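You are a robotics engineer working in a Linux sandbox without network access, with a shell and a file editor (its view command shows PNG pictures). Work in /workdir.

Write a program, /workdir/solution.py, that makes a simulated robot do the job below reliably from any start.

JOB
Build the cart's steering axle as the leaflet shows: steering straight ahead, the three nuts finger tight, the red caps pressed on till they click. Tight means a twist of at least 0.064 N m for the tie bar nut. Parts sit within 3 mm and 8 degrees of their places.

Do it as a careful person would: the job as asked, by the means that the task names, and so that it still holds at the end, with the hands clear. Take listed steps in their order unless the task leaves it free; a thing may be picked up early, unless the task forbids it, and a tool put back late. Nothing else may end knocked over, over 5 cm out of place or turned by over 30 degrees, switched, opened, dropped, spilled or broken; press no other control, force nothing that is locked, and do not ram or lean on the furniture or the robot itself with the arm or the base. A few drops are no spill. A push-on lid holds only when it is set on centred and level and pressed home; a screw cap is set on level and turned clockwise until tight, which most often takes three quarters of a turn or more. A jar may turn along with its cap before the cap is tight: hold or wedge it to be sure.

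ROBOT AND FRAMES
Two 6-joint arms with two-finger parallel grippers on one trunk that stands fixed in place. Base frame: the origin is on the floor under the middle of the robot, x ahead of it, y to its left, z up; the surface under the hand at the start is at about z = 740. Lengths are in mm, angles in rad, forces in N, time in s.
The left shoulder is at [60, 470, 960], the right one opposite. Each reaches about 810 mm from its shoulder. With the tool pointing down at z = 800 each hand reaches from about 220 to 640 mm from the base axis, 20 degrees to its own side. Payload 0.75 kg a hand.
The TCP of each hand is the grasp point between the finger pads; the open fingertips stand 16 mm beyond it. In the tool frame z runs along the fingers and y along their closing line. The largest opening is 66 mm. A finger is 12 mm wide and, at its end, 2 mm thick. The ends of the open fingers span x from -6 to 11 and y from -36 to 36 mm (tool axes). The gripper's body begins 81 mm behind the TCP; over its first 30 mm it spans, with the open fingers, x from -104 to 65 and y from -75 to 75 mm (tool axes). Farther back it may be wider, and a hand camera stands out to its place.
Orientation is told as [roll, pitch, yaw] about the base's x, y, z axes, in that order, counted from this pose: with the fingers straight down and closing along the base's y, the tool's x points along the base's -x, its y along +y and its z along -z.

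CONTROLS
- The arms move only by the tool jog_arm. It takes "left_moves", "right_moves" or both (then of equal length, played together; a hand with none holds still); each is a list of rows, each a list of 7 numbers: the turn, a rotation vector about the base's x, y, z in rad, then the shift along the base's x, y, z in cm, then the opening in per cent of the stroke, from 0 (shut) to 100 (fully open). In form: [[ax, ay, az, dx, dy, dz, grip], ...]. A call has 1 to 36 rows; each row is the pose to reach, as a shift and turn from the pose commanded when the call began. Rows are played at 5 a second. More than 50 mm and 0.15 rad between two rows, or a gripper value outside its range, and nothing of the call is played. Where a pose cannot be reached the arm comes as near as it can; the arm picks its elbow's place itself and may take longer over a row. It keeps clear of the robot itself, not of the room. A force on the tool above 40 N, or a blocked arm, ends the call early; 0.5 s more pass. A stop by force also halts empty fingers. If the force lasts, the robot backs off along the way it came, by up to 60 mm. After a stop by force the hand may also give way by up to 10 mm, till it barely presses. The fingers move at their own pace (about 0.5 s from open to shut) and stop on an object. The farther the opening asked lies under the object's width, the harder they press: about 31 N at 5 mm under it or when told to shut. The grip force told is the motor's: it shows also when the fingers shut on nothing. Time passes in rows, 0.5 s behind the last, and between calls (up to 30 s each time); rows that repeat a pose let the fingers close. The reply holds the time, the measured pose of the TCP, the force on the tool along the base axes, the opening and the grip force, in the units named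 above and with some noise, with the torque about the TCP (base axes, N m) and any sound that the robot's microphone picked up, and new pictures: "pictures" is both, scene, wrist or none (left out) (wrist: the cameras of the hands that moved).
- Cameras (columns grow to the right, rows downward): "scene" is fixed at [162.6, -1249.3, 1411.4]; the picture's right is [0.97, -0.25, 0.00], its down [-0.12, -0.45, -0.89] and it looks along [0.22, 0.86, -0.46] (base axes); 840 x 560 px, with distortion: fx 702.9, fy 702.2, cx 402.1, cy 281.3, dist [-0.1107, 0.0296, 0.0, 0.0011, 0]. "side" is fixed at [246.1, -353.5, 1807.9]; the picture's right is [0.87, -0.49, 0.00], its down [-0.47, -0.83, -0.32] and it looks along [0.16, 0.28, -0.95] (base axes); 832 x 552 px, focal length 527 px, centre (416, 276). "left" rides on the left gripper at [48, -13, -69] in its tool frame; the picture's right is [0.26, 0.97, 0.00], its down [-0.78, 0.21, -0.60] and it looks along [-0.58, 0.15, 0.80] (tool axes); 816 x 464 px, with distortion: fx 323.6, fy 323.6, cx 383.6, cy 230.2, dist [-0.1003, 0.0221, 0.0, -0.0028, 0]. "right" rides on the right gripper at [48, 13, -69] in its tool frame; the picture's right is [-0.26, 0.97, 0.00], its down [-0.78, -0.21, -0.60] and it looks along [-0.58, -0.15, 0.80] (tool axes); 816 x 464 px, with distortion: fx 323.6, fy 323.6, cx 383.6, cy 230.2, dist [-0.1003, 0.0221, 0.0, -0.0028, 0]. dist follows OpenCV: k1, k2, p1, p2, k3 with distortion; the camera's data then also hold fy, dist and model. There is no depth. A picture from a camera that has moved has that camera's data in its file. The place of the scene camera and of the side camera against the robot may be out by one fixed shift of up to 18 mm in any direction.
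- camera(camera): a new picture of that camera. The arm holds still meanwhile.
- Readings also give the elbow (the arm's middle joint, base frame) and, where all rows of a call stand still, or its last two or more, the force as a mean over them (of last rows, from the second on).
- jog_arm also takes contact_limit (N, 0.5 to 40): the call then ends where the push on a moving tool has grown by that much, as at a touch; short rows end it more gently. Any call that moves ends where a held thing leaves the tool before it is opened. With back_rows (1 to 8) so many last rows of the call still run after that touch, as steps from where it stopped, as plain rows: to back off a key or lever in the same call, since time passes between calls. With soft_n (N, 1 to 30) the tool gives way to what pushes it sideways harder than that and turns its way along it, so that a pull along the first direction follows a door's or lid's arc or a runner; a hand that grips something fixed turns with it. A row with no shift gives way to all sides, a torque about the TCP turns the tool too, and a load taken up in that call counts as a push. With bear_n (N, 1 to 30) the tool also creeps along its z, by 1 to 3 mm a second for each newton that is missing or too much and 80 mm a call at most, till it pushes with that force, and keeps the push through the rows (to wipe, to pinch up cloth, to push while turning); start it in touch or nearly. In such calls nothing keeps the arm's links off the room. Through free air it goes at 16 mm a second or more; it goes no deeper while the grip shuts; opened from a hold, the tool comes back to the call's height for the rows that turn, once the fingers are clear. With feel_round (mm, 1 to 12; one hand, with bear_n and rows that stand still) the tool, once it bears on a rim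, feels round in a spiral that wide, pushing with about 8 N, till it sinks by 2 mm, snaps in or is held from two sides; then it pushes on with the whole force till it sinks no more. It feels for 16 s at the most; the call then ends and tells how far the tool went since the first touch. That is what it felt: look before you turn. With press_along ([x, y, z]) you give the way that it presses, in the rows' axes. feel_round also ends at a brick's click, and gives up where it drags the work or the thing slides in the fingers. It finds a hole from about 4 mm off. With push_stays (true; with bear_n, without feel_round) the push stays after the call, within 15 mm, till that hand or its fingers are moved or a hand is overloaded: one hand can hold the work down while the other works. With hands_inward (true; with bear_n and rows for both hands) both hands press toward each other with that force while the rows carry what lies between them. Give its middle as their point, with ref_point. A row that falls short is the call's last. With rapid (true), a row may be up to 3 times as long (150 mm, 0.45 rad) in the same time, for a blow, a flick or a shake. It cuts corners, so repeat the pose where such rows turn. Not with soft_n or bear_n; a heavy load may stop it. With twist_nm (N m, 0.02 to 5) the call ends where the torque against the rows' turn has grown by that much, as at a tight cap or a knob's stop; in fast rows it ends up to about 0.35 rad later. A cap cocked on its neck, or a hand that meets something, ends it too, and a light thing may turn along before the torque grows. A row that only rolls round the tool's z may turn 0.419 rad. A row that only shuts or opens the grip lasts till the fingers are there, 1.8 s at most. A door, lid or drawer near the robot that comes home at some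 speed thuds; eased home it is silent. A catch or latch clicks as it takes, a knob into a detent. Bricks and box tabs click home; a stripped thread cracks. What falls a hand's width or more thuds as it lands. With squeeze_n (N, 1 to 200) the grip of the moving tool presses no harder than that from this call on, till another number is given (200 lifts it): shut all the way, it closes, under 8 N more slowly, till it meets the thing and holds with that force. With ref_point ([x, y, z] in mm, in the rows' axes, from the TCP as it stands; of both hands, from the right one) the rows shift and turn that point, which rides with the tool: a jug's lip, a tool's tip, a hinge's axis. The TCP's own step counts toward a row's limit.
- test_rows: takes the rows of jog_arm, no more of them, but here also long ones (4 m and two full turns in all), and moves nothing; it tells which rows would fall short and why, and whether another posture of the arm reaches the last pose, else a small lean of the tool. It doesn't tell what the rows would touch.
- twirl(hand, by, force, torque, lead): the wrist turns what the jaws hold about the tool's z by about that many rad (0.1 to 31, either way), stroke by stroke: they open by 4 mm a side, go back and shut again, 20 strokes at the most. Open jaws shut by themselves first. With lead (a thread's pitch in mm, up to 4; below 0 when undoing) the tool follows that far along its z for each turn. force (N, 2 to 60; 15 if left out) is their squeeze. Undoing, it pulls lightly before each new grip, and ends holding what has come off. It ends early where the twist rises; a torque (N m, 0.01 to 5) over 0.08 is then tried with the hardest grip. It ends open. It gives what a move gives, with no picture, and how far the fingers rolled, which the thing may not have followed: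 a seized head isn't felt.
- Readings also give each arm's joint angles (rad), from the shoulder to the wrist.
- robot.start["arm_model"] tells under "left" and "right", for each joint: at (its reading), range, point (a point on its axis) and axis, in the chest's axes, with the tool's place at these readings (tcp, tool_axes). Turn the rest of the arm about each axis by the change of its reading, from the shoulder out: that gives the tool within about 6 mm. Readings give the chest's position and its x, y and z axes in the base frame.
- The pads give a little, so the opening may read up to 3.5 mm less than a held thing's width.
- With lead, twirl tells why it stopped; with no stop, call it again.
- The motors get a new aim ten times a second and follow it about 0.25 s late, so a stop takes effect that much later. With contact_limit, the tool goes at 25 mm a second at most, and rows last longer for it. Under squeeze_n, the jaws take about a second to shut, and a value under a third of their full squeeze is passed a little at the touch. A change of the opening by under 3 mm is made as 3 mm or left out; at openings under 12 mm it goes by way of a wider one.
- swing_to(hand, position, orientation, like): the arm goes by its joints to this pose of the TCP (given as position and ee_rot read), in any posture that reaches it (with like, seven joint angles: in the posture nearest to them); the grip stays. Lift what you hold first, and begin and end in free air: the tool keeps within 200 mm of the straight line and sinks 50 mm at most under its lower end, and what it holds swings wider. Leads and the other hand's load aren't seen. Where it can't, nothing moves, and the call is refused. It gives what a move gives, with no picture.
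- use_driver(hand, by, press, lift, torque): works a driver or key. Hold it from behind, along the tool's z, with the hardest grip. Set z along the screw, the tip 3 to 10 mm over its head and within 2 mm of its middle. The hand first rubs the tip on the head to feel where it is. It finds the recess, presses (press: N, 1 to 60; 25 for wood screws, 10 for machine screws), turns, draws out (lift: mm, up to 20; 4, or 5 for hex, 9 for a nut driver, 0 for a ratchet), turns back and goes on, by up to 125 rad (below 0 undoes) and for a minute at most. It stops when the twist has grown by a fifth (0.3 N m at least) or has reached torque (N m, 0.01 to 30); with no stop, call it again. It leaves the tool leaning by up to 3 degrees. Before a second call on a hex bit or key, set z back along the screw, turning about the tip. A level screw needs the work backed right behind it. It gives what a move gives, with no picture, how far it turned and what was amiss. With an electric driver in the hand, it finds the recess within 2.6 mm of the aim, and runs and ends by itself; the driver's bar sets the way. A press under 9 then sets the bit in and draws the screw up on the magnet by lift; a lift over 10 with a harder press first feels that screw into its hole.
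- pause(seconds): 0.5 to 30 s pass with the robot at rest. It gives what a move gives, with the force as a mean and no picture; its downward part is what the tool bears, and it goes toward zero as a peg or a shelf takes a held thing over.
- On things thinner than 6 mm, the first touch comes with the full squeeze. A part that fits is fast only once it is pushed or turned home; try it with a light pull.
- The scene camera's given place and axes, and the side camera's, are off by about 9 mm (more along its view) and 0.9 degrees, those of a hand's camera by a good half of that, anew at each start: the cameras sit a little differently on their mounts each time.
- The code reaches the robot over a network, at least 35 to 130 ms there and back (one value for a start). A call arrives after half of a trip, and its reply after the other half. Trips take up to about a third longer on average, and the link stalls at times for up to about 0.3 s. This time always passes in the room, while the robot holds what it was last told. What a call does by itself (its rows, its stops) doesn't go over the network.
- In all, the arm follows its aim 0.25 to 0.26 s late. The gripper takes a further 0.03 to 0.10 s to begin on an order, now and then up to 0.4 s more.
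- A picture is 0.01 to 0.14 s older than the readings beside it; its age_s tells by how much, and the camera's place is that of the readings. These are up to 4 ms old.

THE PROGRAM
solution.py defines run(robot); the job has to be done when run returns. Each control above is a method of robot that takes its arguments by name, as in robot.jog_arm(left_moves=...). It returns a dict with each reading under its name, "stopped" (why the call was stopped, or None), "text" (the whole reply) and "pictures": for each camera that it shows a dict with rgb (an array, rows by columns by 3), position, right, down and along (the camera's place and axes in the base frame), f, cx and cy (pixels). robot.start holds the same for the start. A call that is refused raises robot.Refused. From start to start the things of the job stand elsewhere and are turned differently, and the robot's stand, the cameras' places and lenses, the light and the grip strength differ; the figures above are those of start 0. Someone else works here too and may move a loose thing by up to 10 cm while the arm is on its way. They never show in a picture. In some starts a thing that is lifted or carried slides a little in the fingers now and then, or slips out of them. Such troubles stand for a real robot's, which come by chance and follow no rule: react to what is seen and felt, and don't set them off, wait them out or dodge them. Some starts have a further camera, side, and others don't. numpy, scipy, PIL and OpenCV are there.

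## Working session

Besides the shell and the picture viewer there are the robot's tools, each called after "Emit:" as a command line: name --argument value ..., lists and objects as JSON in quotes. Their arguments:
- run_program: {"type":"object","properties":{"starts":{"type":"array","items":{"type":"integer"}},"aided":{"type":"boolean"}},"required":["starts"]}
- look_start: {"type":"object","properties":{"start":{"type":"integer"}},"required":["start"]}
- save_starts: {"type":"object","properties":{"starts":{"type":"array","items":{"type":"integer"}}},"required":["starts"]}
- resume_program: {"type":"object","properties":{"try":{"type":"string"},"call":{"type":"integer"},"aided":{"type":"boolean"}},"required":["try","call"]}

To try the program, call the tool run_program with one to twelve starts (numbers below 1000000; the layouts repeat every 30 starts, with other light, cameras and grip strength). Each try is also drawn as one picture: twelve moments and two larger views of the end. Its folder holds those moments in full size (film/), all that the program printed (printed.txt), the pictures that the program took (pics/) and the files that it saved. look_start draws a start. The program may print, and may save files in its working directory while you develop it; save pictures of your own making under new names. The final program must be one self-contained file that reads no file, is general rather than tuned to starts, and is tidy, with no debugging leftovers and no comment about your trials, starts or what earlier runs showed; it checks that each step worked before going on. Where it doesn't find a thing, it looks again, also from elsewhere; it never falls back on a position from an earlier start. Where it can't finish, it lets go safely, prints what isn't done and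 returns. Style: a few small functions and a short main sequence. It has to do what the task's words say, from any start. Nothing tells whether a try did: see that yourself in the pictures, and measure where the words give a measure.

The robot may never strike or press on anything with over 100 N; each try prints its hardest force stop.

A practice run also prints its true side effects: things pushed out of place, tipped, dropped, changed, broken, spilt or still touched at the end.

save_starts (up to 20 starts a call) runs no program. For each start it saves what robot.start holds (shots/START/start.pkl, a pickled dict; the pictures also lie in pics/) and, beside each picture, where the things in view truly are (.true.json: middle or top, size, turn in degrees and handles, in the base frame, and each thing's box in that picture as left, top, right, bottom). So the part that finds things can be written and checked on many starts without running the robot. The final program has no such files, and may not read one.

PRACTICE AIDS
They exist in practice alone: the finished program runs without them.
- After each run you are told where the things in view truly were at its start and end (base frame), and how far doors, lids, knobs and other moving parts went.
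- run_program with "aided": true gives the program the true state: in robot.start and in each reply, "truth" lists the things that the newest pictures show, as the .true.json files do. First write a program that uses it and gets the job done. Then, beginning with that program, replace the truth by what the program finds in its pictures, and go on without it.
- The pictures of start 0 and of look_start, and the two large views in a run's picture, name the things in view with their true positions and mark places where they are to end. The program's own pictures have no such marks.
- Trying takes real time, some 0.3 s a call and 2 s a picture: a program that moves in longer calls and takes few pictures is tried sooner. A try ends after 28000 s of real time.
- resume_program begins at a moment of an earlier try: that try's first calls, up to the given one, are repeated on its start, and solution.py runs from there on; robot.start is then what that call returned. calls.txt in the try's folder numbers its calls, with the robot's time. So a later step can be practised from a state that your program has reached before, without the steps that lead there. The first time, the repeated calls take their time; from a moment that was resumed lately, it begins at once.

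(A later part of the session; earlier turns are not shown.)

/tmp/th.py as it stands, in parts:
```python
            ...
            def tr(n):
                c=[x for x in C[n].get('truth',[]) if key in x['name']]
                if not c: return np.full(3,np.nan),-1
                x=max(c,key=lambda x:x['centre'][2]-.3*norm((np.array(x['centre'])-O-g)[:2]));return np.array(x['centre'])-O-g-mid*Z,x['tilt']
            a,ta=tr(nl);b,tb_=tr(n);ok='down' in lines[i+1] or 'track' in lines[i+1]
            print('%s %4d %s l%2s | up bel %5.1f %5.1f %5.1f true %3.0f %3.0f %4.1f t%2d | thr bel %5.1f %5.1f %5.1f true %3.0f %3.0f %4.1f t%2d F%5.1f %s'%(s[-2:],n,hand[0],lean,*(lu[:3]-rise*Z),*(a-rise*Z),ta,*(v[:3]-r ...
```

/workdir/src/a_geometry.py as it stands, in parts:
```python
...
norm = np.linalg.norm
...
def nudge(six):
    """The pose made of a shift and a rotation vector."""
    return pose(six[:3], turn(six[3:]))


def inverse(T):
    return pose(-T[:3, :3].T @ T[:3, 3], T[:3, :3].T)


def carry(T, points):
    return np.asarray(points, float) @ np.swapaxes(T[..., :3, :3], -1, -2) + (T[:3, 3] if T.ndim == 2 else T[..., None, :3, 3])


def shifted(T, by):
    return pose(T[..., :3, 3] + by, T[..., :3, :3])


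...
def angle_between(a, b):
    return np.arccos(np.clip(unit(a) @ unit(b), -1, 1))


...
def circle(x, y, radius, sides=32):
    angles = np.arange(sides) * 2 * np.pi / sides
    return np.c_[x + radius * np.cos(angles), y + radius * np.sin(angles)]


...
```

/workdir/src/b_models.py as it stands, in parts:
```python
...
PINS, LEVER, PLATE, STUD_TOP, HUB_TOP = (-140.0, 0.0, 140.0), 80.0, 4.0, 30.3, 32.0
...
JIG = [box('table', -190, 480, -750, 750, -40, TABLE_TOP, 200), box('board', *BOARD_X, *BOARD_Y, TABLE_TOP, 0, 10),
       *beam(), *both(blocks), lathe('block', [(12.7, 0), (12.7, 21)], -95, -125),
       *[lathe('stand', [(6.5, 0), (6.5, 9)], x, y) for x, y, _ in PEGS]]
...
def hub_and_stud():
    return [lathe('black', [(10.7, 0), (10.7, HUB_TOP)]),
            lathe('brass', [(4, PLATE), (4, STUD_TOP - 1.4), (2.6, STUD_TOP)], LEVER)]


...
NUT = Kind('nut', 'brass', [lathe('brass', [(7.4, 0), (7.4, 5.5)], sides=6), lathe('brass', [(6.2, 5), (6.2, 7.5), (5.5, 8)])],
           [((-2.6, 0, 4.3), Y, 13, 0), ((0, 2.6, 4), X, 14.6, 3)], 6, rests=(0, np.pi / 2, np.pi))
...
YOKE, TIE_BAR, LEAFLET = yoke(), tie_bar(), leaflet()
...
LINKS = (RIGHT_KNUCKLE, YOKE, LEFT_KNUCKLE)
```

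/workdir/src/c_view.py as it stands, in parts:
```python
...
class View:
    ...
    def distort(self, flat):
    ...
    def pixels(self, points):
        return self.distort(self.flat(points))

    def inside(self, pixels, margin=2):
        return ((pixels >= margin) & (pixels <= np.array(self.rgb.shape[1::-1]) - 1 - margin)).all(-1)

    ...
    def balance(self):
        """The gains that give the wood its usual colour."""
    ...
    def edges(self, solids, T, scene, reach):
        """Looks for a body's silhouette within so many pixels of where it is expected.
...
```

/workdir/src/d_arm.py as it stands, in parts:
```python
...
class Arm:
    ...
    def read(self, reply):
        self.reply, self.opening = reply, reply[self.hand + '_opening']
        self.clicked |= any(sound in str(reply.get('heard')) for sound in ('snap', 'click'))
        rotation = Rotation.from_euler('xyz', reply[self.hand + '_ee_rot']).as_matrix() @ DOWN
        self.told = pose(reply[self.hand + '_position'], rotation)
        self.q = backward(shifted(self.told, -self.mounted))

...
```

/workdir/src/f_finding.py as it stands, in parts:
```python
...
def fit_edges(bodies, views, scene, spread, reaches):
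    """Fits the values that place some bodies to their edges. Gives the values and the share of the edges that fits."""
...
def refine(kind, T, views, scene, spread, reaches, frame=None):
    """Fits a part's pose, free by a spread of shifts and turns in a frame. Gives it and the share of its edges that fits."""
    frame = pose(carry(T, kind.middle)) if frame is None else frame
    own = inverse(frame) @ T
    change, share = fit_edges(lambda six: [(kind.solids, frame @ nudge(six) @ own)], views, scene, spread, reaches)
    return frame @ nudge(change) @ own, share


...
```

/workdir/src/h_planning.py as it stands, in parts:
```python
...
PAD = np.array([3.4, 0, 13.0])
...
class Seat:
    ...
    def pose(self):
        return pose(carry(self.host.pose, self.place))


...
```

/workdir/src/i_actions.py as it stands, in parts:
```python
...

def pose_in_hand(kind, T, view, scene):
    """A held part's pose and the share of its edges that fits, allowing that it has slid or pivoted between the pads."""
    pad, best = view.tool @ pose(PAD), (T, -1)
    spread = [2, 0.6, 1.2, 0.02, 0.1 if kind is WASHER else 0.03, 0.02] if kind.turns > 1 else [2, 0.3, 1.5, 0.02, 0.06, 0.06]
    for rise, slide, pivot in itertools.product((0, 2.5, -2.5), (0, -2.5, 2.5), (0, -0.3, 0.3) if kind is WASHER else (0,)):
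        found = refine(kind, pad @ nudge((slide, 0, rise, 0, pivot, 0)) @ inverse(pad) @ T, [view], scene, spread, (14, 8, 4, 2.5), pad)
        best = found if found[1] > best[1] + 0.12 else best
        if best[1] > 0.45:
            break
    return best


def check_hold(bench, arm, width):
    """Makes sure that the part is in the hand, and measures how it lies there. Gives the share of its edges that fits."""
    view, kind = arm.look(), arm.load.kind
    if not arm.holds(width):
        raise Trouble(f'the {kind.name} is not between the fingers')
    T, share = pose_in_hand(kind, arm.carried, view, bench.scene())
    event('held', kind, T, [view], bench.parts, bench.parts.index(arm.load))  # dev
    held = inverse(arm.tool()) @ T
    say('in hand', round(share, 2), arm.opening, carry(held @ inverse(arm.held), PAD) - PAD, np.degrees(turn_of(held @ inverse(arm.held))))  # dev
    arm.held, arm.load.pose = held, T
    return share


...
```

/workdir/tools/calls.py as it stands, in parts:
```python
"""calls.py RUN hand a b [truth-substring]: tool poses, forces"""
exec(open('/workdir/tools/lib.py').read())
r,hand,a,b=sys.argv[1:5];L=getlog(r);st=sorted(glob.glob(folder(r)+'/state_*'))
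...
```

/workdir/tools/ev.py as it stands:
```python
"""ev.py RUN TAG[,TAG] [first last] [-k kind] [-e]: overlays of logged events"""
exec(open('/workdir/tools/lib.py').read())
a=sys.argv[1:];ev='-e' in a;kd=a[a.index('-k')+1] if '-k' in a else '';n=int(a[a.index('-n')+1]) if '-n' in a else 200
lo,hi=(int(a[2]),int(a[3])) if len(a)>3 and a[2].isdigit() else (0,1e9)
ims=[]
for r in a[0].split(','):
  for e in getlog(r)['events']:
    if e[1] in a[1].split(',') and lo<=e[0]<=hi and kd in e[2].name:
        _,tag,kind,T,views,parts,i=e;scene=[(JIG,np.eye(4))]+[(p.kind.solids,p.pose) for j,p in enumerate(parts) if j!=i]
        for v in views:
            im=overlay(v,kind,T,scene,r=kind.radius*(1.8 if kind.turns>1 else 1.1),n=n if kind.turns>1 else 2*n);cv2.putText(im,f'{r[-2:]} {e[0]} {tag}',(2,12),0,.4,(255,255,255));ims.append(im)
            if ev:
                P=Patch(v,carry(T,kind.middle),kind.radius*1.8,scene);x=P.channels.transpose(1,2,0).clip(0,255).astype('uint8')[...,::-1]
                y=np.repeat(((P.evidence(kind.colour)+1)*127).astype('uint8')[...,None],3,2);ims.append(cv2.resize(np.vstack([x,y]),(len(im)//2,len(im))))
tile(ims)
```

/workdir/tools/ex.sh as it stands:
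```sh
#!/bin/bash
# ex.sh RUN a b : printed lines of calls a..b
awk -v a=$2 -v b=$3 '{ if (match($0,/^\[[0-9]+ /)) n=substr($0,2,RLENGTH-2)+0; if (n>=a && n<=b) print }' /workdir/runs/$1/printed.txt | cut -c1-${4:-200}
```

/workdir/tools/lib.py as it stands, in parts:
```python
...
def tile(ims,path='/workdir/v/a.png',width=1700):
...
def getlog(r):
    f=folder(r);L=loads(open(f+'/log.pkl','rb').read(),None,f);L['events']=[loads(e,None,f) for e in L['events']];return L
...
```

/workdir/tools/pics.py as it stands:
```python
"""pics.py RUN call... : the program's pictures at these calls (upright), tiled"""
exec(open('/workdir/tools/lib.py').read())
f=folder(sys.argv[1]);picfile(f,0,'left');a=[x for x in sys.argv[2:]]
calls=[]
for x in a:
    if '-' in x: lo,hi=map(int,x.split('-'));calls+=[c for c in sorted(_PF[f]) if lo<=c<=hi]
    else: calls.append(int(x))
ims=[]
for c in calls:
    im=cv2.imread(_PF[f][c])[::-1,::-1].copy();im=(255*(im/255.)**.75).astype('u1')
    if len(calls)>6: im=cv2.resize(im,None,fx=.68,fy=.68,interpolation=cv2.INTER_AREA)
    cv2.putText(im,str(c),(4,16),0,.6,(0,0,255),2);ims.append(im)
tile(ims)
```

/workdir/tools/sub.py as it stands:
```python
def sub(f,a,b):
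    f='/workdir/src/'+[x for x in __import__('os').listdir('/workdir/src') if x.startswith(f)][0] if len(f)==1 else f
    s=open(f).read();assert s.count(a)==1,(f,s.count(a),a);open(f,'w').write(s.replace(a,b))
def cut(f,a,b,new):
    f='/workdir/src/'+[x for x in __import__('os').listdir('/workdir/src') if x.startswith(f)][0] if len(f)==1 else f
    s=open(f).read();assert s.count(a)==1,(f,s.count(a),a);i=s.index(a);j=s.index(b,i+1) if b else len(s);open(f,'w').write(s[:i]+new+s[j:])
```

```bash
cd /workdir; cat > /tmp/e2.py <<'EOF'
exec(open('/workdir/tools/sub.py').read())
cut('i','def pose_in_hand(','def check_hold(','''def pose_in_hand(kind, T, view, scene):
    """A held part's pose and the share of its edges that fits, allowing that it has slid between the pads, or pivoted if it is round."""
    pad, best, pivots = view.tool @ pose(PAD), (T, -1), (0, -0.3, 0.3) if kind.turns > 6 else (0,)
    spread = [2, 0.6, 1.2, 0.02, 0.1 if kind.turns > 6 else 0.03, 0.02] if kind.turns > 1 else [2, 0.3, 1.5, 0.02, 0.06, 0.06]
    for rise, slide, pivot in itertools.product((0, 2.5, -2.5), (0, -2.5, 2.5), pivots):
        found = refine(kind, pad @ nudge((slide, 0, rise, 0, pivot, 0)) @ inverse(pad) @ T, [view], scene, spread, (14, 8, 4, 2.5), pad)
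        best = found if found[1] > best[1] + 0.12 else best
        if best[1] > (0.45 if pivot == pivots[-1] else 0.6):
            break
    return best


''')
EOF
python3 /tmp/e2.py; tools/ex.sh 026_start4 630 670 130 | grep -v "at grasp\|track"; python3 tools/ev.py 026_start4 held,examine 630 670 -k washer -n 200; cp v/a.png v/b.png; tools/ex.sh 026_start9 590 680 130 | grep -v "at grasp\|track"
```

```text
[631 1256s] examine washer 0.87 [-97.56  39.45   0.99] moved [1.04 0.57 0.  ] tilt 0
[631 1256s] plan left 0.7 True [ 53.99 199.03  54.7 ] tilt 0
[637 1264s] gripped [ 0.81 -0.15  0.24 -0.16  0.03 -0.14] 20.1 of 20.0
[638 1265s] in hand 0.62 20.1 [0.78 0.43 0.05] [-0.12  2.15  0.01]
[640 1269s] in hand 0.68 20.1 [-0.08 -0.07  0.17] [-0.03 -0.5  -0.01]
[642 1272s] lined up [0. 0.] [-0.43  0.24 15.54  0.47  0.5   0.12]
[643 1273s] threading [ 1.27  0.16  7.46 -0.25 -0.45 -0.09] rise 12.3 [0.9, -0.3, 6.0]
[643 1273s] in hand 0.25 20.1 [ 2.17  0.16 -0.03] [  0.   -16.89   0.03]
[645 1276s] in hand 0.34 20.1 [-1.63 -0.04 -0.2 ] [-0.02 -0.2  -0.01]
[649 1281s] lined up [-0.5 -1. ] [-1.83 -0.69 14.69 -0.36 -0.37  0.13]
[650 1282s] threading [-0.32 -1.2   7.74 -0.57 -0.5  -0.04] rise 12.3 [-5.1, 3.7, 1.9]
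[650 1282s] in hand 0.29 20.1 [-1.32  0.18 -0.23] [-0.02 -0.07  0.02]
[652 1285s] in hand 0.19 20.1 [ 0.71 -0.22  0.28] [0.04 0.35 0.02]
[655 1289s] lined up [-1.25 -0.25] [-1.54 -0.32 15.98  0.56  0.47  0.01]
[656 1290s] threading [-1.5   2.1   2.04  0.12  0.08  0.04] rise 12.3 [7.7, -5.0, 0.1]
[656 1290s] in hand 0.6 20.1 [-1.9   0.31  2.63] [-0.11  0.02 -0.04]
[659 1296s] seat washer 0.87 0.65 [-0.01  0.5   0.05]
[659 1296s] MARK nut
[662 1313s] examine nut 0.88 [  -8.71 -312.7     4.08] moved [ 0.31  0.41 -0.06] tilt 0
[662 1313s] plan right 3.0 False [-72.  80.  -0.] tilt 8
[666 1320s] gripped [ 1.44  1.18  0.3  -0.13 -0.52  0.07] 12.3 of 13.0
[667 1321s] in hand 0.7 12.3 [ 0.27 -0.26  0.25] [ 0.08 -0.06 -0.02]
[670 1327s] set down [ 1.78 -0.54 -0.61  0.08 -0.03 -0.13]
[590 1330s] examine washer 0.9 [-95.56  41.54   0.82] moved [ 0.78 -0.72 -0.16] tilt 0
[590 1330s] plan left 0.7 True [ 53.96 199.06  54.7 ] tilt 0
[595 1337s] gripped [ 1.19 -0.43  0.22  0.04 -0.07  0.09] 19.5 of 20.0
[596 1338s] in hand 0.64 19.5 [0.69 0.41 0.46] [-0.03  0.82  0.02]
[598 1342s] in hand 0.64 19.5 [-0.12  0.05  0.18] [-0.02  1.55  0.  ]
[601 1346s] lined up [0. 0.] [ 0.23 -0.36 15.85 -0.07  0.05  0.12]
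[602 1347s] threading [ 2.14 -0.7   8.87 -0.31 -0.53  0.07] rise 12.3 [1.1, 0.3, 3.4]
Trying again, as the washer is not between the fingers.
[606 1354s] set down [ 2.98 -1.23  4.76 -0.4  -0.62  0.17]
[609 1359s] examine washer -0.01 [-57.6  330.99   1.02] moved [11.43 12.42 -4.81] tilt 0
Trying again, as the washer is not where it was seen.
[609 1359s] MARK washer
[611 1365s] identify washer [-60. 316.] [-64. 313.   1.] -0.95 0
[613 1375s] identify washer [-180.  352.] [-189.  350.  -11.] -0.4 0
[613 1375s] identify washer [-60. 316.] [-53. 275.   1.] -0.01 0
[613 1375s] identify washer [ 42. 184.] [ 40. 187.  46.] 0.22 64
[616 1388s] examine washer -0.51 [ 22.93 178.92  37.7 ] moved [-17.56  -8.48  -8.64] tilt 0
Trying again, as the washer is not where it was seen.
[616 1388s] MARK washer
[619 1397s] identify washer [-180.  310.] [-189.  306.  -11.] 0.28 0
[622 1407s] examine washer 0.02 [-172.25  322.04  -10.99] moved [17.21 16.41 -0.04] tilt 0
[622 1407s] plan left 0.7 True [ 55.48 197.64  54.7 ] tilt 0
[629 1420s] gripped [-0.32 -0.16  0.56  0.06  0.01 -0.33] 0.0 of 20.0
Trying again, as the fingers have missed the washer.
[632 1425s] MARK washer
[637 1441s] identify washer [-186.  400.] [-194.  415.  -11.] 0.19 0
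[637 1441s] identify washer [-186.  346.] [-202.  356.  -11.] -0.03 0
[639 1449s] examine washer -0.23 [-217.91  425.09  -10.92] moved [-24.15   9.91   0.07] tilt 0
Trying again, as the washer is not where it was seen.
[639 1449s] MARK washer
[644 1463s] identify washer [-186.  430.] [-216.  426.  -11.] -0.38 0
[644 1463s] identify washer [-54. 316.] [-58. 276.   1.] -0.41 0
[644 1463s] identify washer [-186.  538.] [-194.  555.  -11.] 0.12 0
[646 1471s] identify washer [-186.  430.] [-191.  416.  -11.] -0.55 0
[646 1471s] identify washer [-186.  358.] [-192.  354.  -11.] -0.24 0
[646 1471s] identify washer [-60. 310.] [-60. 270.   1.] -0.53 0
[648 1479s] identify washer [-180.  478.] [-192.  467.  -11.] 0.21 0
[648 1479s] identify washer [-186.  430.] [-192.  426.  -11.] -0.19 0
[648 1479s] identify washer [-180.  544.] [-191.  548.  -11.] 0.15 0
[648 1479s] identify washer [-186.  358.] [-185.  323.  -11.] -0.31 0
[651 1491s] examine washer -0.12 [-173.3   482.09  -10.99] moved [18.76 15.34 -0.01] tilt 0
Trying again, as the washer is not where it was seen.
[651 1491s] MARK washer
[653 1497s] identify washer [-186.  472.] [-193.  485.  -11.] 0.08 0
[653 1497s] identify washer [-186.  514.] [-193.  527.  -11.] 0.15 0
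[655 1504s] examine washer -0.32 [-191.89  543.5   -10.99] moved [ 1.09 16.57 -0.01] tilt 0
Trying again, as the washer is not where it was seen.
[655 1504s] MARK washer
[660 1519s] identify washer [-186.  538.] [-191.  564.  -11.] -0.5 0
[662 1525s] identify washer [-48.  52.] [-68.  52.   1.] 0.03 0
[662 1525s] identify washer [-186.  538.] [-191.  564.  -11.] -0.5 0
[662 1525s] identify washer [-180.  466.] [-188.  501.  -11.] -0.27 0
[662 1525s] identify washer [-66. 310.] [-67. 306.   1.] -0.9 0
[664 1533s] identify washer [-186.  538.] [-192.  547.  -11.] -0.33 0
[664 1533s] identify washer [-66. 310.] [-64. 304.   1.] -0.88 0
[666 1538s] identify washer [-48.  52.] [-62.  50.   1.] 0.49 0
[668 1547s] examine washer -0.53 [-72.74  27.91   1.02] moved [-10.39 -22.04   0.11] tilt 0
Trying again, as the washer is not where it was seen.
Stopped, as the washer is not where it was seen. Not done: the washers, the nuts, the drawbar pin, steering straight ahead.
[670 1552s] MARK end
real s 2256 cpu s 243
```

View /workdir/v/b.png

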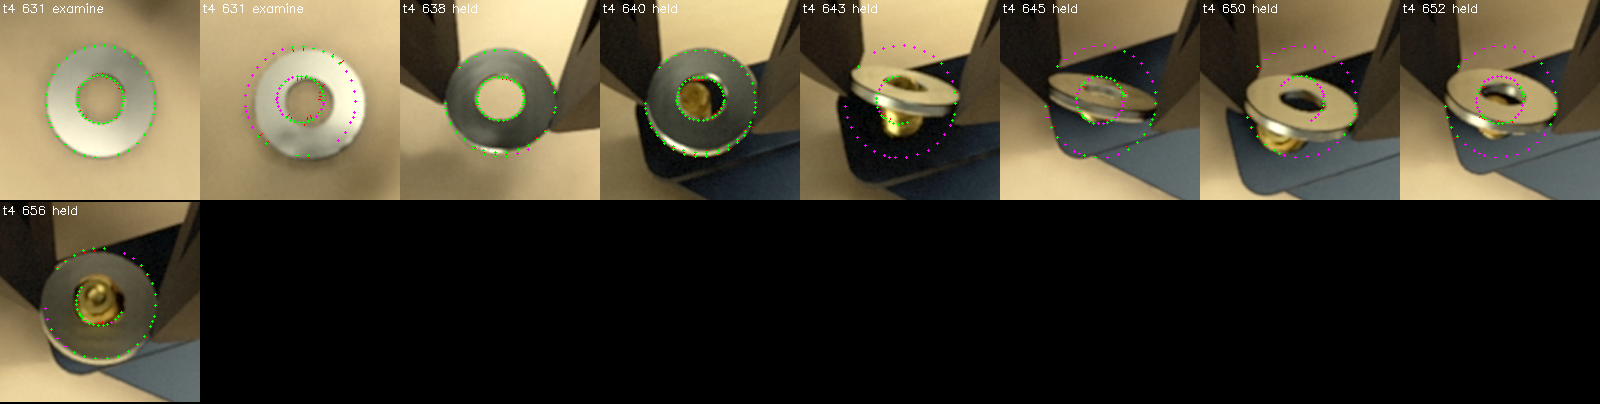

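```bash
cd /workdir; sed -i "s/ok='down' in lines\[i+1\] or 'track' in lines\[i+1\]/ok=any('down' in x or 'seat' in x for x in lines[i+1:i+4]) and not any('lined' in x for x in lines[i+1:i+4])/" /tmp/th.py; python3 - <<'EOF'
s=open('/tmp/th.py').read()
s=s.replace("x=max(c,key=lambda x:x['centre'][2]-.3*norm((np.array(x['centre'])-O-g)[:2]));return np.array(x['centre'])-O-g-mid*Z,x['tilt']","x=min(c,key=lambda x:norm((np.array(x['centre'])-O-g)[:2]));return np.array(x['centre'])-O-g-(mid-4*(key=='washer'))*Z,min(x['tilt'],180-x['tilt'])")
open('/tmp/th.py','w').write(s)
EOF
python3 /tmp/th.py washer washer 1 1 4 5 7 9 13 22 26 | cut -c1-135; python3 tools/pics.py 026_start9 598 602 603 609 610 611 612 613 
```

```text
1  559 r l 0 | up bel   0.3   0.2   2.2 true   1   1  4.0 t 2 | thr bel   2.5   1.0  -1.7 true   3   2 -0.0 t 2 F  4.6 
1  563 r l 0 | up bel  -0.7   0.1   3.8 true  -1  -0  5.0 t 2 | thr bel   0.4   0.1  -7.7 true   1  -0 -6.0 t 2 F  1.5 OK
1  579 r l 0 | up bel   0.6   0.0   4.5 true  -0   0  5.0 t 6 | thr bel   0.3   0.0  -5.0 true  -0  -1 -4.0 t 6 F  1.0 OK
1  628 l l 0 | up bel   0.4   0.1   3.6 true   2  -2  5.0 t 1 | thr bel   2.5  -1.7  -3.2 true   4  -4 -2.0 t19 F  7.4 
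1  635 l l 0 | up bel  -0.9   0.8   3.3 true  -1  -0  5.0 t 0 | thr bel   1.6  -1.1  -7.0 true   2  -2 -6.0 t 1 F  0.5 OK
4  569 r l 0 | up bel  -0.7  -0.1   3.2 true  -2   1  3.0 t 4 | thr bel   0.2  -0.9  -7.0 true  -0  -0 -7.0 t 3 F  2.6 OK
4  587 r l 0 | up bel  -2.4  -1.6   2.1 true  -3  -2  3.0 t 3 | thr bel   2.3   2.2  -1.2 true   2   2 -0.0 t 4 F  2.7 
4  594 r l 0 | up bel  -0.4  -0.8   0.9 true   1   0  1.0 t 2 | thr bel   0.9   0.1  -7.3 true   2   1 -7.0 t 3 F  1.0 OK
4  643 l l 0 | up bel  -0.4   0.2   3.2 true   2  -2  3.0 t 1 | thr bel   1.3   0.2  -4.8 true   4  -2 -4.0 t50 F  6.0 
4  650 l l 0 | up bel  -1.8  -0.7   2.4 true   0  -2  4.0 t56 | thr bel  -0.3  -1.2  -4.6 true   2  -3 -3.0 t55 F  1.9 
4  656 l l 0 | up bel  -1.5  -0.3   3.7 true  -3   1  5.0 t51 | thr bel  -1.5   2.1 -10.3 true  -3   4 -9.0 t20 F  0.1 OK
5  440 r l 0 | up bel  -0.4   0.3   3.5 true   1   1  3.0 t 4 | thr bel  -0.2   0.7  -7.9 true   1   1 -8.0 t 4 F  1.8 OK
5  457 r l 0 | up bel   0.8  -0.6   4.8 true   1  -2  5.0 t 5 | thr bel  -0.0   0.3  -8.9 true  -0  -1 -8.0 t 5 F  0.7 OK
5  500 l l 0 | up bel   0.3  -0.0   3.0 true   1  -2  4.0 t 4 | thr bel   0.8  -1.1  -1.9 true   2  -3 -1.0 t 5 F  2.0 
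5  507 l l 0 | up bel  -0.2   1.0   2.3 true   1  -3  3.0 t 4 | thr bel   0.3  -0.4  -6.0 true   2  -4 -5.0 t 4 F  1.0 OK
7  606 r l 0 | up bel  -0.3  -0.5   2.5 true   0   0  3.0 t 3 | thr bel   0.2  -0.1  -6.7 true   1   1 -6.0 t 4 F  1.6 OK
7  621 r l 0 | up bel  -0.1   0.2   2.8 true   0   1  3.0 t 6 | thr bel   0.7  -0.1  -4.4 true   1   1 -4.0 t 6 F  0.4 
7  627 r l 0 | up bel  -1.0   0.1   3.4 true  -1   1  4.0 t 6 | thr bel  -0.0  -0.5  -7.3 true   0   1 -7.0 t 5 F  1.7 OK
7  674 l l 0 | up bel   0.1   0.6   2.3 true   2  -1  3.0 t 3 | thr bel   3.3  -0.8  -2.3 true   5  -2 -2.0 t20 F  5.1 
7  699 l l 0 | up bel  -0.1  -0.0   3.5 true  -0   1  4.0 t 3 | thr bel  -0.3  -0.1  -7.5 true  -0   1 -7.0 t 2 F  0.8 OK
9  538 r l 0 | up bel  -1.2  -0.1   1.7 true   1   0  1.0 t 3 | thr bel  -0.8  -0.7  -7.2 true   2   0 -7.0 t 4 F  1.2 OK
9  553 r l 0 | up bel   0.5  -0.1   4.0 true   2  -1  4.0 t 1 | thr bel  -0.1   1.3  -5.5 true   0   0 -6.0 t 1 F  0.3 OK
9  602 l l 0 | up bel   0.2  -0.4   3.5 true   2  -3  4.0 t 2 | thr bel   2.1  -0.7  -3.4 true   4  -7  1.0 t88 F  3.4 OK
13  522 r l 0 | up bel  -0.5   0.2   2.3 true  -0   0  3.0 t 2 | thr bel   2.1   0.7  -3.4 true   2   0 -3.0 t 2 F  1.3 
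13  527 r l 0 | up bel  -0.6  -0.6   3.7 true   1   0  4.0 t 2 | thr bel  -0.4  -1.1  -7.9 true   1   0 -7.0 t 2 F  1.6 OK
13  544 r l 7 | up bel   0.8  -0.2   4.2 true   1  -0  4.0 t 5 | thr bel  -0.3  -0.8  -7.3 true  -0  -0 -7.0 t 5 F  0.9 OK
13  666 l l15 | up bel  -0.7   0.4   1.8 true   1  -0  2.0 t 3 | thr bel   0.5  -0.2  -6.7 true   2  -0 -7.0 t 3 F  1.5 OK
22  459 r l 0 | up bel  -0.3  -0.4   2.7 true  -1   0  4.0 t 2 | thr bel   0.5   0.0  -7.1 true   0   1 -6.0 t 3 F  0.6 OK
22  474 r l 3 | up bel   0.6   0.2   3.9 true   0   0  4.0 t 7 | thr bel   0.1  -0.5  -5.1 true   0   0 -5.0 t 7 F  0.3 OK
22  518 l l 0 | up bel   0.0  -0.3   2.0 true   2  -4  2.0 t 3 | thr bel  -0.2   0.8  -7.0 true   2  -2 -7.0 t23 F  0.8 
22  524 l l 0 | up bel   0.5  -0.5   3.0 true   1  -0  2.0 t 8 | thr bel   2.7  -1.5   0.3 true   3  -2 -0.0 t 8 F  9.6 
22  548 l l 8 | up bel   0.1   1.3   1.8 true   2  -2  2.0 t 4 | thr bel   0.9  -1.9  -0.2 true   3  -4 -0.0 t 4 F  5.0 
22  553 l l 8 | up bel  -0.2   0.6   3.8 true   2  -2  4.0 t 5 | thr bel   0.4   0.7  -6.6 true   2  -2 -6.0 t 5 F  1.1 OK
26  522 r l 0 | up bel   0.3   0.2   2.0 true   1   2  2.0 t 2 | thr bel   2.6   1.8  -0.8 true   3   3 -0.0 t 1 F  6.4 
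26  528 r l 0 | up bel  -0.9   0.1   2.2 true   1   2  3.0 t 3 | thr bel   1.3   0.3  -6.7 true   3   2 -6.0 t 3 F  1.5 OK
26  545 r l 8 | up bel   0.4  -1.0   3.4 true   0  -0  4.0 t 7 | thr bel   0.5   0.4  -4.8 true   0   1 -4.0 t 6 F  0.9 OK
26  592 l l 0 | up bel   0.0   0.3   3.4 true   0   1  5.0 t 2 | thr bel   0.2  -0.5  -6.6 true   1  -0 -5.0 t 2 F  1.5 OK
```

View /workdir/v/a.png

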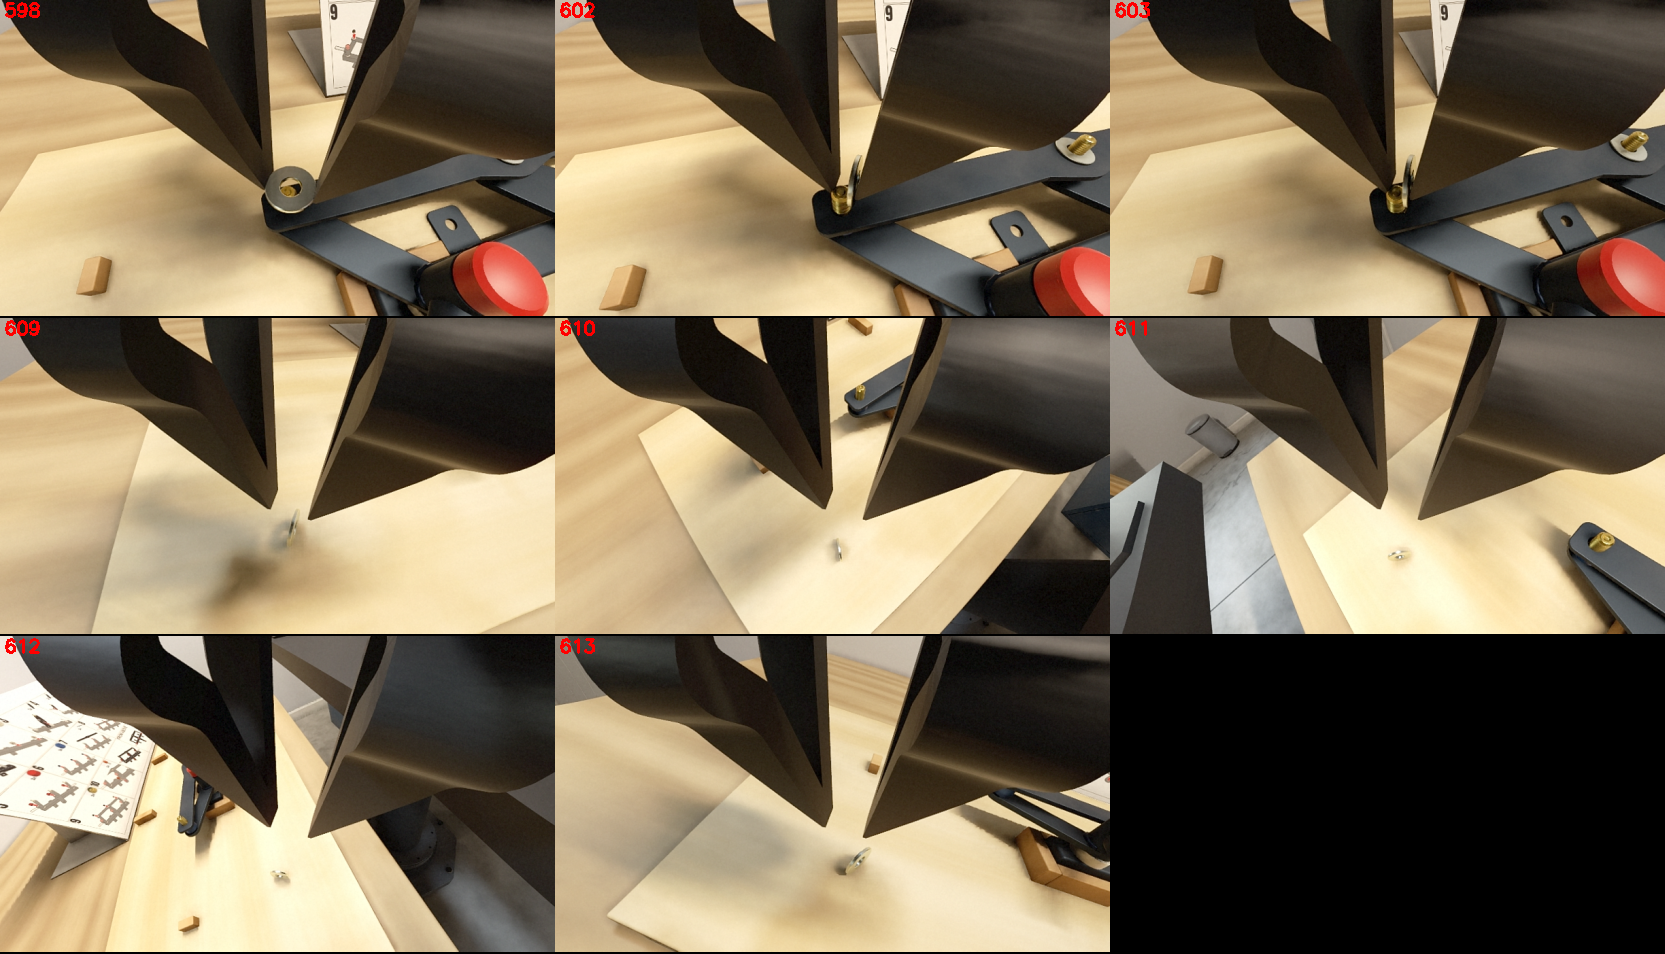

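```bash
cd /workdir; cat > /tmp/w1.py <<'EOF'
exec(open('/workdir/tools/lib.py').read())
ims=[]
for s in (1,4,5,7,9,13,22,26):
    E=getlog(f'026_start{s}')['events']
    for a,b in zip(E,E[1:]):
        if a[1]=='held' and a[2].name==sys.argv[1] and b[1]=='track' and a[0]==b[0]:
            v=a[4][0];W=a[3];L=b[3];p=carry(L,(LEVER,0,STUD_TOP));n=170;r=13
            u=v.pixels(p);k=r*323/carry(inverse(v.camera),p)[2]/n*2;M=np.array([[-k,0,u[0]+k*n/2],[0,-k,u[1]+k*n/2]])
            im=cv2.warpAffine((255*((v.rgb*v.balance()).clip(0,255)/255)**.7).astype('uint8')[...,::-1],M,(n,n),flags=cv2.INTER_CUBIC|cv2.WARP_INVERSE_MAP)
            to=lambda a:tuple(((M[:,2]-a)/k).round().astype(int))
            for q in v.pixels(carry(L,np.c_[circle(LEVER,0,4,16),np.full(16,STUD_TOP-1.4)])): cv2.circle(im,to(q),1,(255,0,0),-1)
            cv2.circle(im,to(u),2,(255,0,0),-1)
            if sys.argv[1]=='washer':
                for q in v.pixels(carry(W,np.c_[circle(0,0,4.4,16),np.full(16,2)])): cv2.circle(im,to(q),1,(0,255,0),-1)
            cv2.putText(im,f'{s} {a[0]} {np.degrees(angle_between(v.eye-p,Z)):.0f}d',(2,12),0,.4,(255,255,255));ims.append(im)
tile(ims)
EOF
python3 /tmp/w1.py washer
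```

```text
(no output)
```

View /workdir/v/a.png

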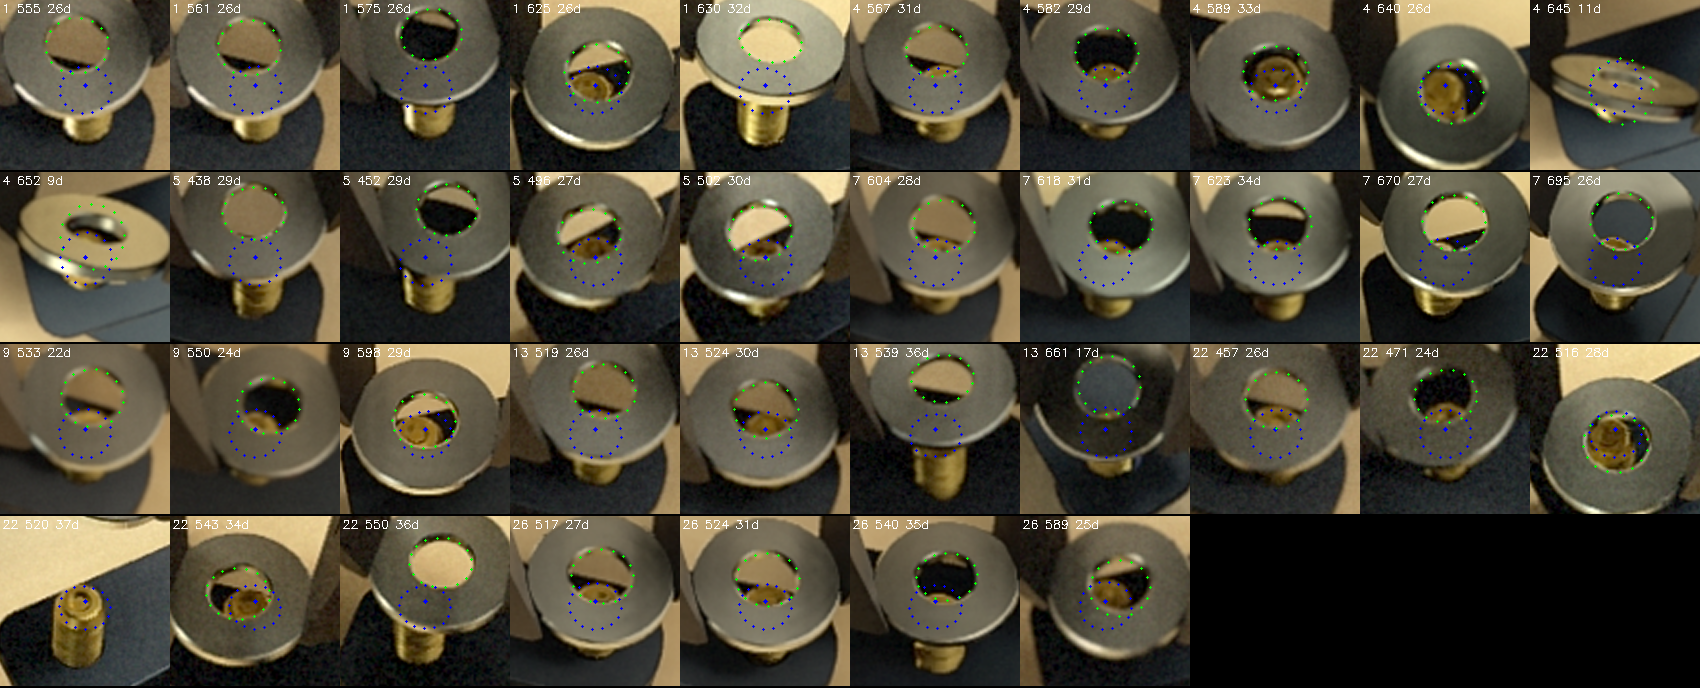

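```bash
cd /workdir; cat > /tmp/w2.py <<'EOF'
exec(open('/workdir/tools/lib.py').read())
ims=[];R=[]
STUD=[hub_and_stud()[1]]
for s in (1,4,5,7,9,13,22,26):
    E=getlog(f'026_start{s}')['events'];k0=0
    for a,b in zip(E,E[1:]):
        if b[1]=='track' and b[2] in LINKS:
            v=b[3+1][0];L=b[3];parts=b[5];host=parts[b[6]]
            tied=any(p.kind is TIE_BAR and p.seat for p in parts)
            if not tied or any(p.kind is NUT and p.seat and p.seat.host is host for p in parts): continue
            p=carry(L,(LEVER,0,STUD_TOP));n=130;r=10
            if norm(v.eye-p)>150 or not v.inside(v.pixels(p),20): continue
            sh=L[:3,3]-host.pose[:3,3]
            scene=[(JIG,pose(sh))]+[(q.kind.solids if q is not host else [x for x in q.kind.solids if x.colour!='brass'],shifted(q.pose,sh*bool(q.seat))) for q in parts]
            val,share=fit_edges(lambda x:[(STUD,shifted(L,x))],[v],scene,np.array([1.2,1.2,.3]),(7,4,2.5))
            e=v.edges(STUD,shifted(L,val),scene+[(STUD,shifted(L,val))],2.5)
            R.append((*val,share,len(e[0]),e[3].sum()))
            k0+=1
            if k0%2 and norm(val)<1: continue
            u=v.pixels(p);k=r*323/carry(inverse(v.camera),p)[2]/n*2;M=np.array([[-k,0,u[0]+k*n/2],[0,-k,u[1]+k*n/2]])
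            im=cv2.warpAffine((255*((v.rgb*v.balance()).clip(0,255)/255)**.7).astype('uint8')[...,::-1],M,(n,n),flags=cv2.INTER_CUBIC|cv2.WARP_INVERSE_MAP)
            to=lambda a:tuple(((M[:,2]-a)/k).round().astype(int))
            for LL,c in ((L,(255,0,0)),(shifted(L,val),(0,255,0))):
                for q in v.pixels(carry(LL,np.c_[circle(LEVER,0,4,12),np.full(12,STUD_TOP-1.4)])): cv2.circle(im,to(q),1,c,-1)
            for q,g in zip(v.distort(e[2]),e[3]):
                if g: cv2.circle(im,to(q),1,(0,0,255),-1)
            cv2.putText(im,f'{s} {b[0]} {norm(val):.1f} {share:.1f}',(2,12),0,.4,(255,255,255));ims.append(im)
R=np.array(R);print(len(R),np.sqrt((R**2).mean(0)));tile(ims[:117])
EOF
python3 /tmp/w2.py
```

```text
111 [ 0.31  0.38  0.01  0.61 19.42 19.27]
```

View /workdir/v/a.png

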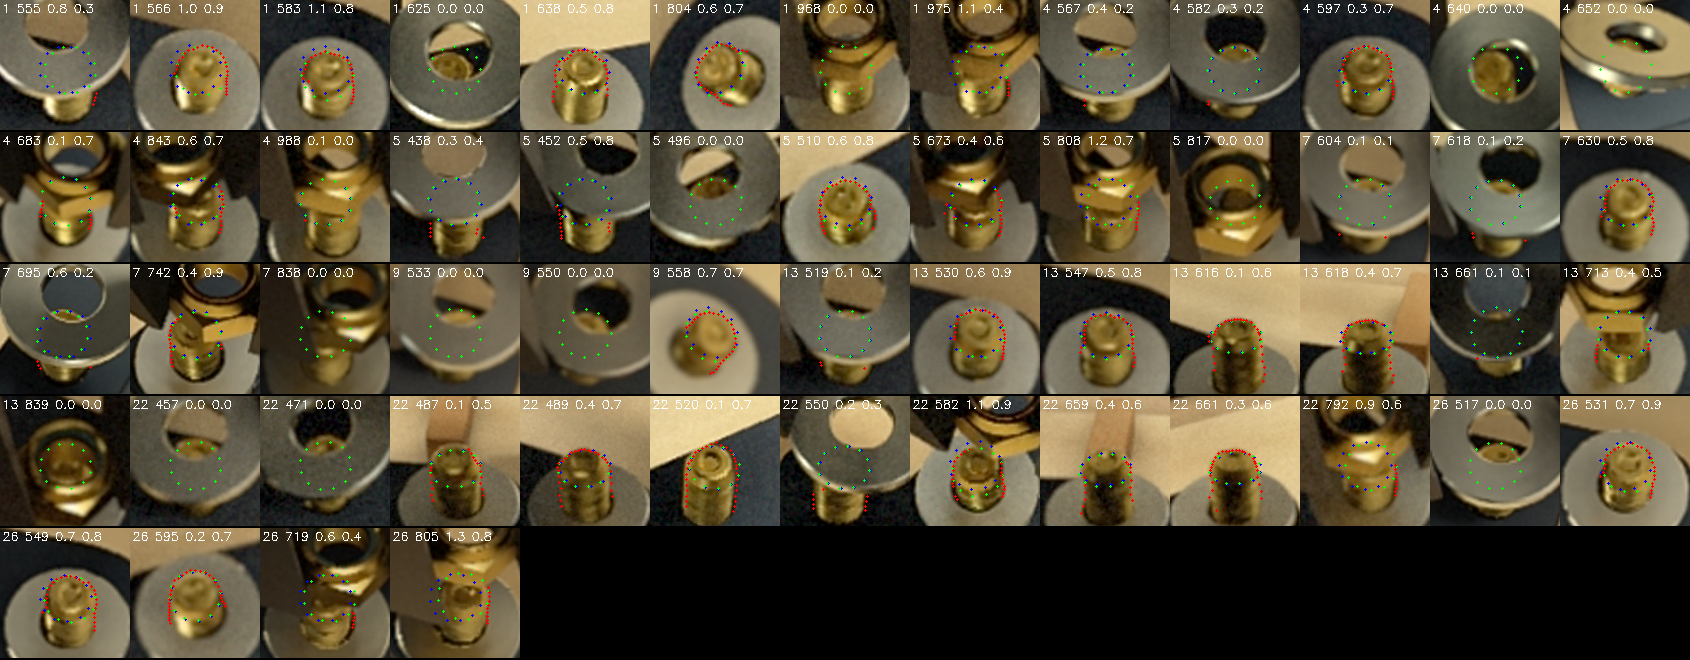

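```bash
cd /workdir; for s in 1 3 4 5 7 9 13 16 22 26; do echo == $s $(awk '/MARK/{exit} /identify/{s=$(NF-1); if (s<=0.45 && s>0.15) printf "%s | ", substr($0,index($0,"identify")+9)}' runs/026_start$s/printed.txt | tr -s ' '); done; cat runs/026_start*/printed.txt | grep examine | sed 's/.*examine //; s/\[.*//' | awk '{s=$NF; $NF=""; n[$0]++; if (s<0.45) low[$0]=low[$0]" "s} END{for(k in n) print k, n[k], "low:", low[k]}'
```

```text
== 1
== 3 spacer [-126. 436.] [-127. 433. -4.] 0.41 90 | nut [-120. -440.] [-127. -438. -8.] 0.35 180 |
== 4
== 5 drawbar pin [-144. -278.] [-145. -277. 10.] 0.42 0 |
== 7 washer [ -43. -232.] [ -43. -232. 10.] 0.39 0 | washer [ -43. -284.] [ -43. -284. 10.] 0.43 0 | washer [ -42. -290.] [ -43. -284. 10.] 0.39 0 | nut [ 12. -392.] [ 9. -391. 4.] 0.44 0 |
== 9 tie bar [162. -8.] [153. 0. 16.] 0.43 0 | spacer [ 30. 232.] [ 30. 231. 8.] 0.27 90 | spacer [-102. 460.] [-102. 457. -7.] 0.28 0 | thrust collar [-120. 22.] [-114. 22. 4.] 0.2 0 | thrust collar [-180. 448.] [-191. 460. -8.] 0.16 0 | nut [ -66. -482.] [ -69. -485. -8.] 0.45 0 | nut [ 0. -440.] [ 3. -437. -8.] 0.4 0 |
== 13 spacer [-54. 304.] [-54. 306. 5.] 0.25 0 | spacer [-48. 364.] [-48. 360. 8.] 0.21 90 |
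== 16
== 22
== 26 left knuckle [-102. 322.] [-127. 353. 17.] 0.39 27 | left knuckle [-30. 382.] [-129. 360. 28.] 0.28 32 | spacer [ 84. 220.] [ 83. 222. 7.] 0.41 90 | spacer [-24. 388.] [-26. 385. 5.] 0.3 0 | spacer [-102. 232.] [-99. 236. 5.] 0.42 0 |
spacer  60 low: 
washer  54 low:  -0.08 0.34 0.33 0.29 -0.01 -0.51 0.02 -0.23 -0.12 -0.32 -0.53
tie bar  13 low: 
right knuckle  10 low: 
yoke  11 low:  0.16
nut  92 low: 
red cap  62 low:  0.4 -0.01 0.42
left knuckle  12 low: 
drawbar pin  9 low: 
thrust collar  61 low:  0.09 0.42
```

```bash
cd /workdir; tools/ex.sh 026_start13 585 650 130 | grep -v "at grasp\|track"; tools/ex.sh 026_start1 408 440 130 | grep -v "at grasp\|track"; tools/ex.sh 026_start3 570 640 130 | grep -v "at grasp\|track"
```

```text
[587 1206s] examine washer 0.9 [-97.52  40.61   1.01] moved [ 0.02 -0.43 -5.33] tilt 0
[587 1206s] MARK washer
[590 1219s] examine washer 0.92 [-97.99  40.57   0.75] moved [-0.47 -0.05 -0.26] tilt 0
[590 1219s] plan left 1.1 True [ 39.81 209.39  54.7 ] tilt 7
[595 1225s] gripped [ 2.37 -1.28  0.58 -0.35 -0.19 -0.24] 18.4 of 20.0
[596 1227s] in hand 0.51 18.4 [0.84 0.34 0.48] [-0.2  -0.52  0.1 ]
[597 1229s] CALL jog_arm stopped in row 6 (left hand): the held thing left the tool; the commanded pose is now the measured one []
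Trying again, as the left arm was stopped on its way.
[599 1231s] MARK washer
[604 1246s] identify washer [-180.  310.] [-190.  314.  -11.] 0.31 0
[604 1246s] identify washer [-36. 118.] [-36. 117.   1.] 0.93 0
[606 1254s] examine washer -0.08 [-35.84 117.22   1.21] moved [0.14 0.45 0.17] tilt 0
Trying again, as the washer is not where it was seen.
[606 1254s] MARK washer
[608 1260s] identify washer [-36. 118.] [-36. 117.   1.] 0.93 0
[608 1260s] uncover washer [-36.23 116.7    0.96] yoke 0.44000000000000017
[615 1277s] gripped [ 1.12  0.87  0.72 -0.21 -0.2   0.1 ] 21.5 of 22.0
[616 1278s] steer 43.0 [-4.2, -2.7, 1.5] 21.5
[617 1280s] steer 25.8 [1.8, 1.1, -1.8] 21.5
[618 1282s] steer 22.0 [2.2, 1.7, -1.4] 21.5
[625 1301s] examine washer 0.34 [-36.04 117.06   1.07] moved [0.19 0.37 0.11] tilt 0
[625 1301s] plan left 1.9 True [-100.    200.      0.02] tilt 0
[634 1316s] gripped [ 0.06 -1.13  2.08 -0.34 -0.24  0.8 ] 0.0 of 20.0
Trying again, as the fingers have missed the washer.
[644 1337s] gripped [-0.13  0.89 -0.58 -0.15  0.29  0.11] 32.3 of 32.0
[645 1339s] steer 44.4 [3.1, 3.1, -0.3] 32.3
[646 1340s] steer 61.6 [-6.0, -4.7, -2.0] 32.3
[649 1345s] MARK washer
[408 820s] examine spacer 0.81 [-120.42  309.56    5.04] moved [ 0.5  -0.28 -0.26] tilt 0
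[408 820s] plan left 2.7 False [-100.   40.   -0.] tilt 0
[412 826s] gripped [ 0.08  1.14 -0.29 -0.01 -0.04 -0.04] 14.6 of 15.6
[413 828s] in hand 0.54 14.6 [ 0.76  0.04 -0.67] [-0.11  0.35 -0.  ]
[414 830s] CALL jog_arm stopped in row 4 (left hand): the held thing left the tool; the commanded pose is now the measured one []
Trying again, as the left arm was stopped on its way.
[416 833s] MARK spacer
[421 849s] identify spacer [-72. 232.] [-73. 232.   5.] 0.78 0
[423 858s] examine spacer 0.79 [-72.39 232.09   5.11] moved [0.13 0.09 0.07] tilt 0
[423 858s] plan left 2.7 False [-100.   40.   -0.] tilt 0
[427 865s] gripped [ 0.54 -0.9  -0.13 -0.13 -0.08 -0.18] 14.3 of 15.6
[428 867s] in hand 0.6 14.3 [-0.31  0.21 -0.89] [-0.01  0.34  0.01]
[431 871s] set down [-0.83  0.52  0.72  0.23  0.22 -0.05]
[434 876s] examine spacer 0.76 [-100.63   40.71    5.02] moved [-0.05 -0.55 -0.77] tilt 0
[434 876s] MARK spacer
[437 889s] examine spacer 0.87 [-100.53   41.39    5.08] moved [0.1  0.69 0.05] tilt 0
[437 889s] plan right 0.3 True [ 38.94 -69.88  36.7 ] tilt 0
[570 946s] seat red cap 0.86 0.94 [ 0.45 -0.02  2.49]
[577 961s] KEY heard snap
[577 961s] bear 14 [ 2.33  2.87 -0.17  0.6  -0.58  0.08] [-1.6, -2.0, 13.9] True
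[579 964s] MARK red cap
[579 964s] uncover red cap [-13.68 194.23   6.85] left knuckle 0.2200000000000002
[587 980s] gripped [ 0.54 -0.11  0.85  0.41  0.14 -0.26] 21.6 of 22.0
[588 981s] steer 10.9 [3.6, -3.5, 2.3] 21.6
[589 982s] steer 14.2 [3.7, -4.1, 0.6] 21.6
[594 994s] examine red cap -0.01 [  1.9  211.06  59.19] moved [15.57 16.83 52.34] tilt 180
Trying again, as the red cap is not where it was seen.
[594 994s] MARK red cap
[598 1007s] identify red cap [-12. 196.] [ -1. 194.  63.] -0.21 180
[600 1013s] identify red cap [-12. 196.] [ -1. 194.  63.] -0.21 180
[602 1020s] identify red cap [-12. 196.] [  2. 182.  63.] 0.0 180
[604 1025s] identify red cap [-12. 196.] [  1. 194.  63.] 0.0 180
[606 1030s] identify red cap [-12. 196.] [ -3. 215.  61.] -0.03 0
[609 1040s] identify red cap [-12. 196.] [ -3. 215.  61.] -0.03 0
[611 1046s] identify red cap [-18. 196.] [-10. 215.  62.] 0.0 0
[614 1055s] identify red cap [-12. 196.] [  0. 199.  62.] 0.0 0
[616 1061s] identify red cap [-12. 196.] [  0. 199.  62.] 0.0 0
Stopped, as no red cap is to be found. Not done: the red caps, the spacers, the tie bar, the washers, the nuts, the drawbar pin, s
[629 1099s] MARK end
real s 1493 cpu s 127
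```

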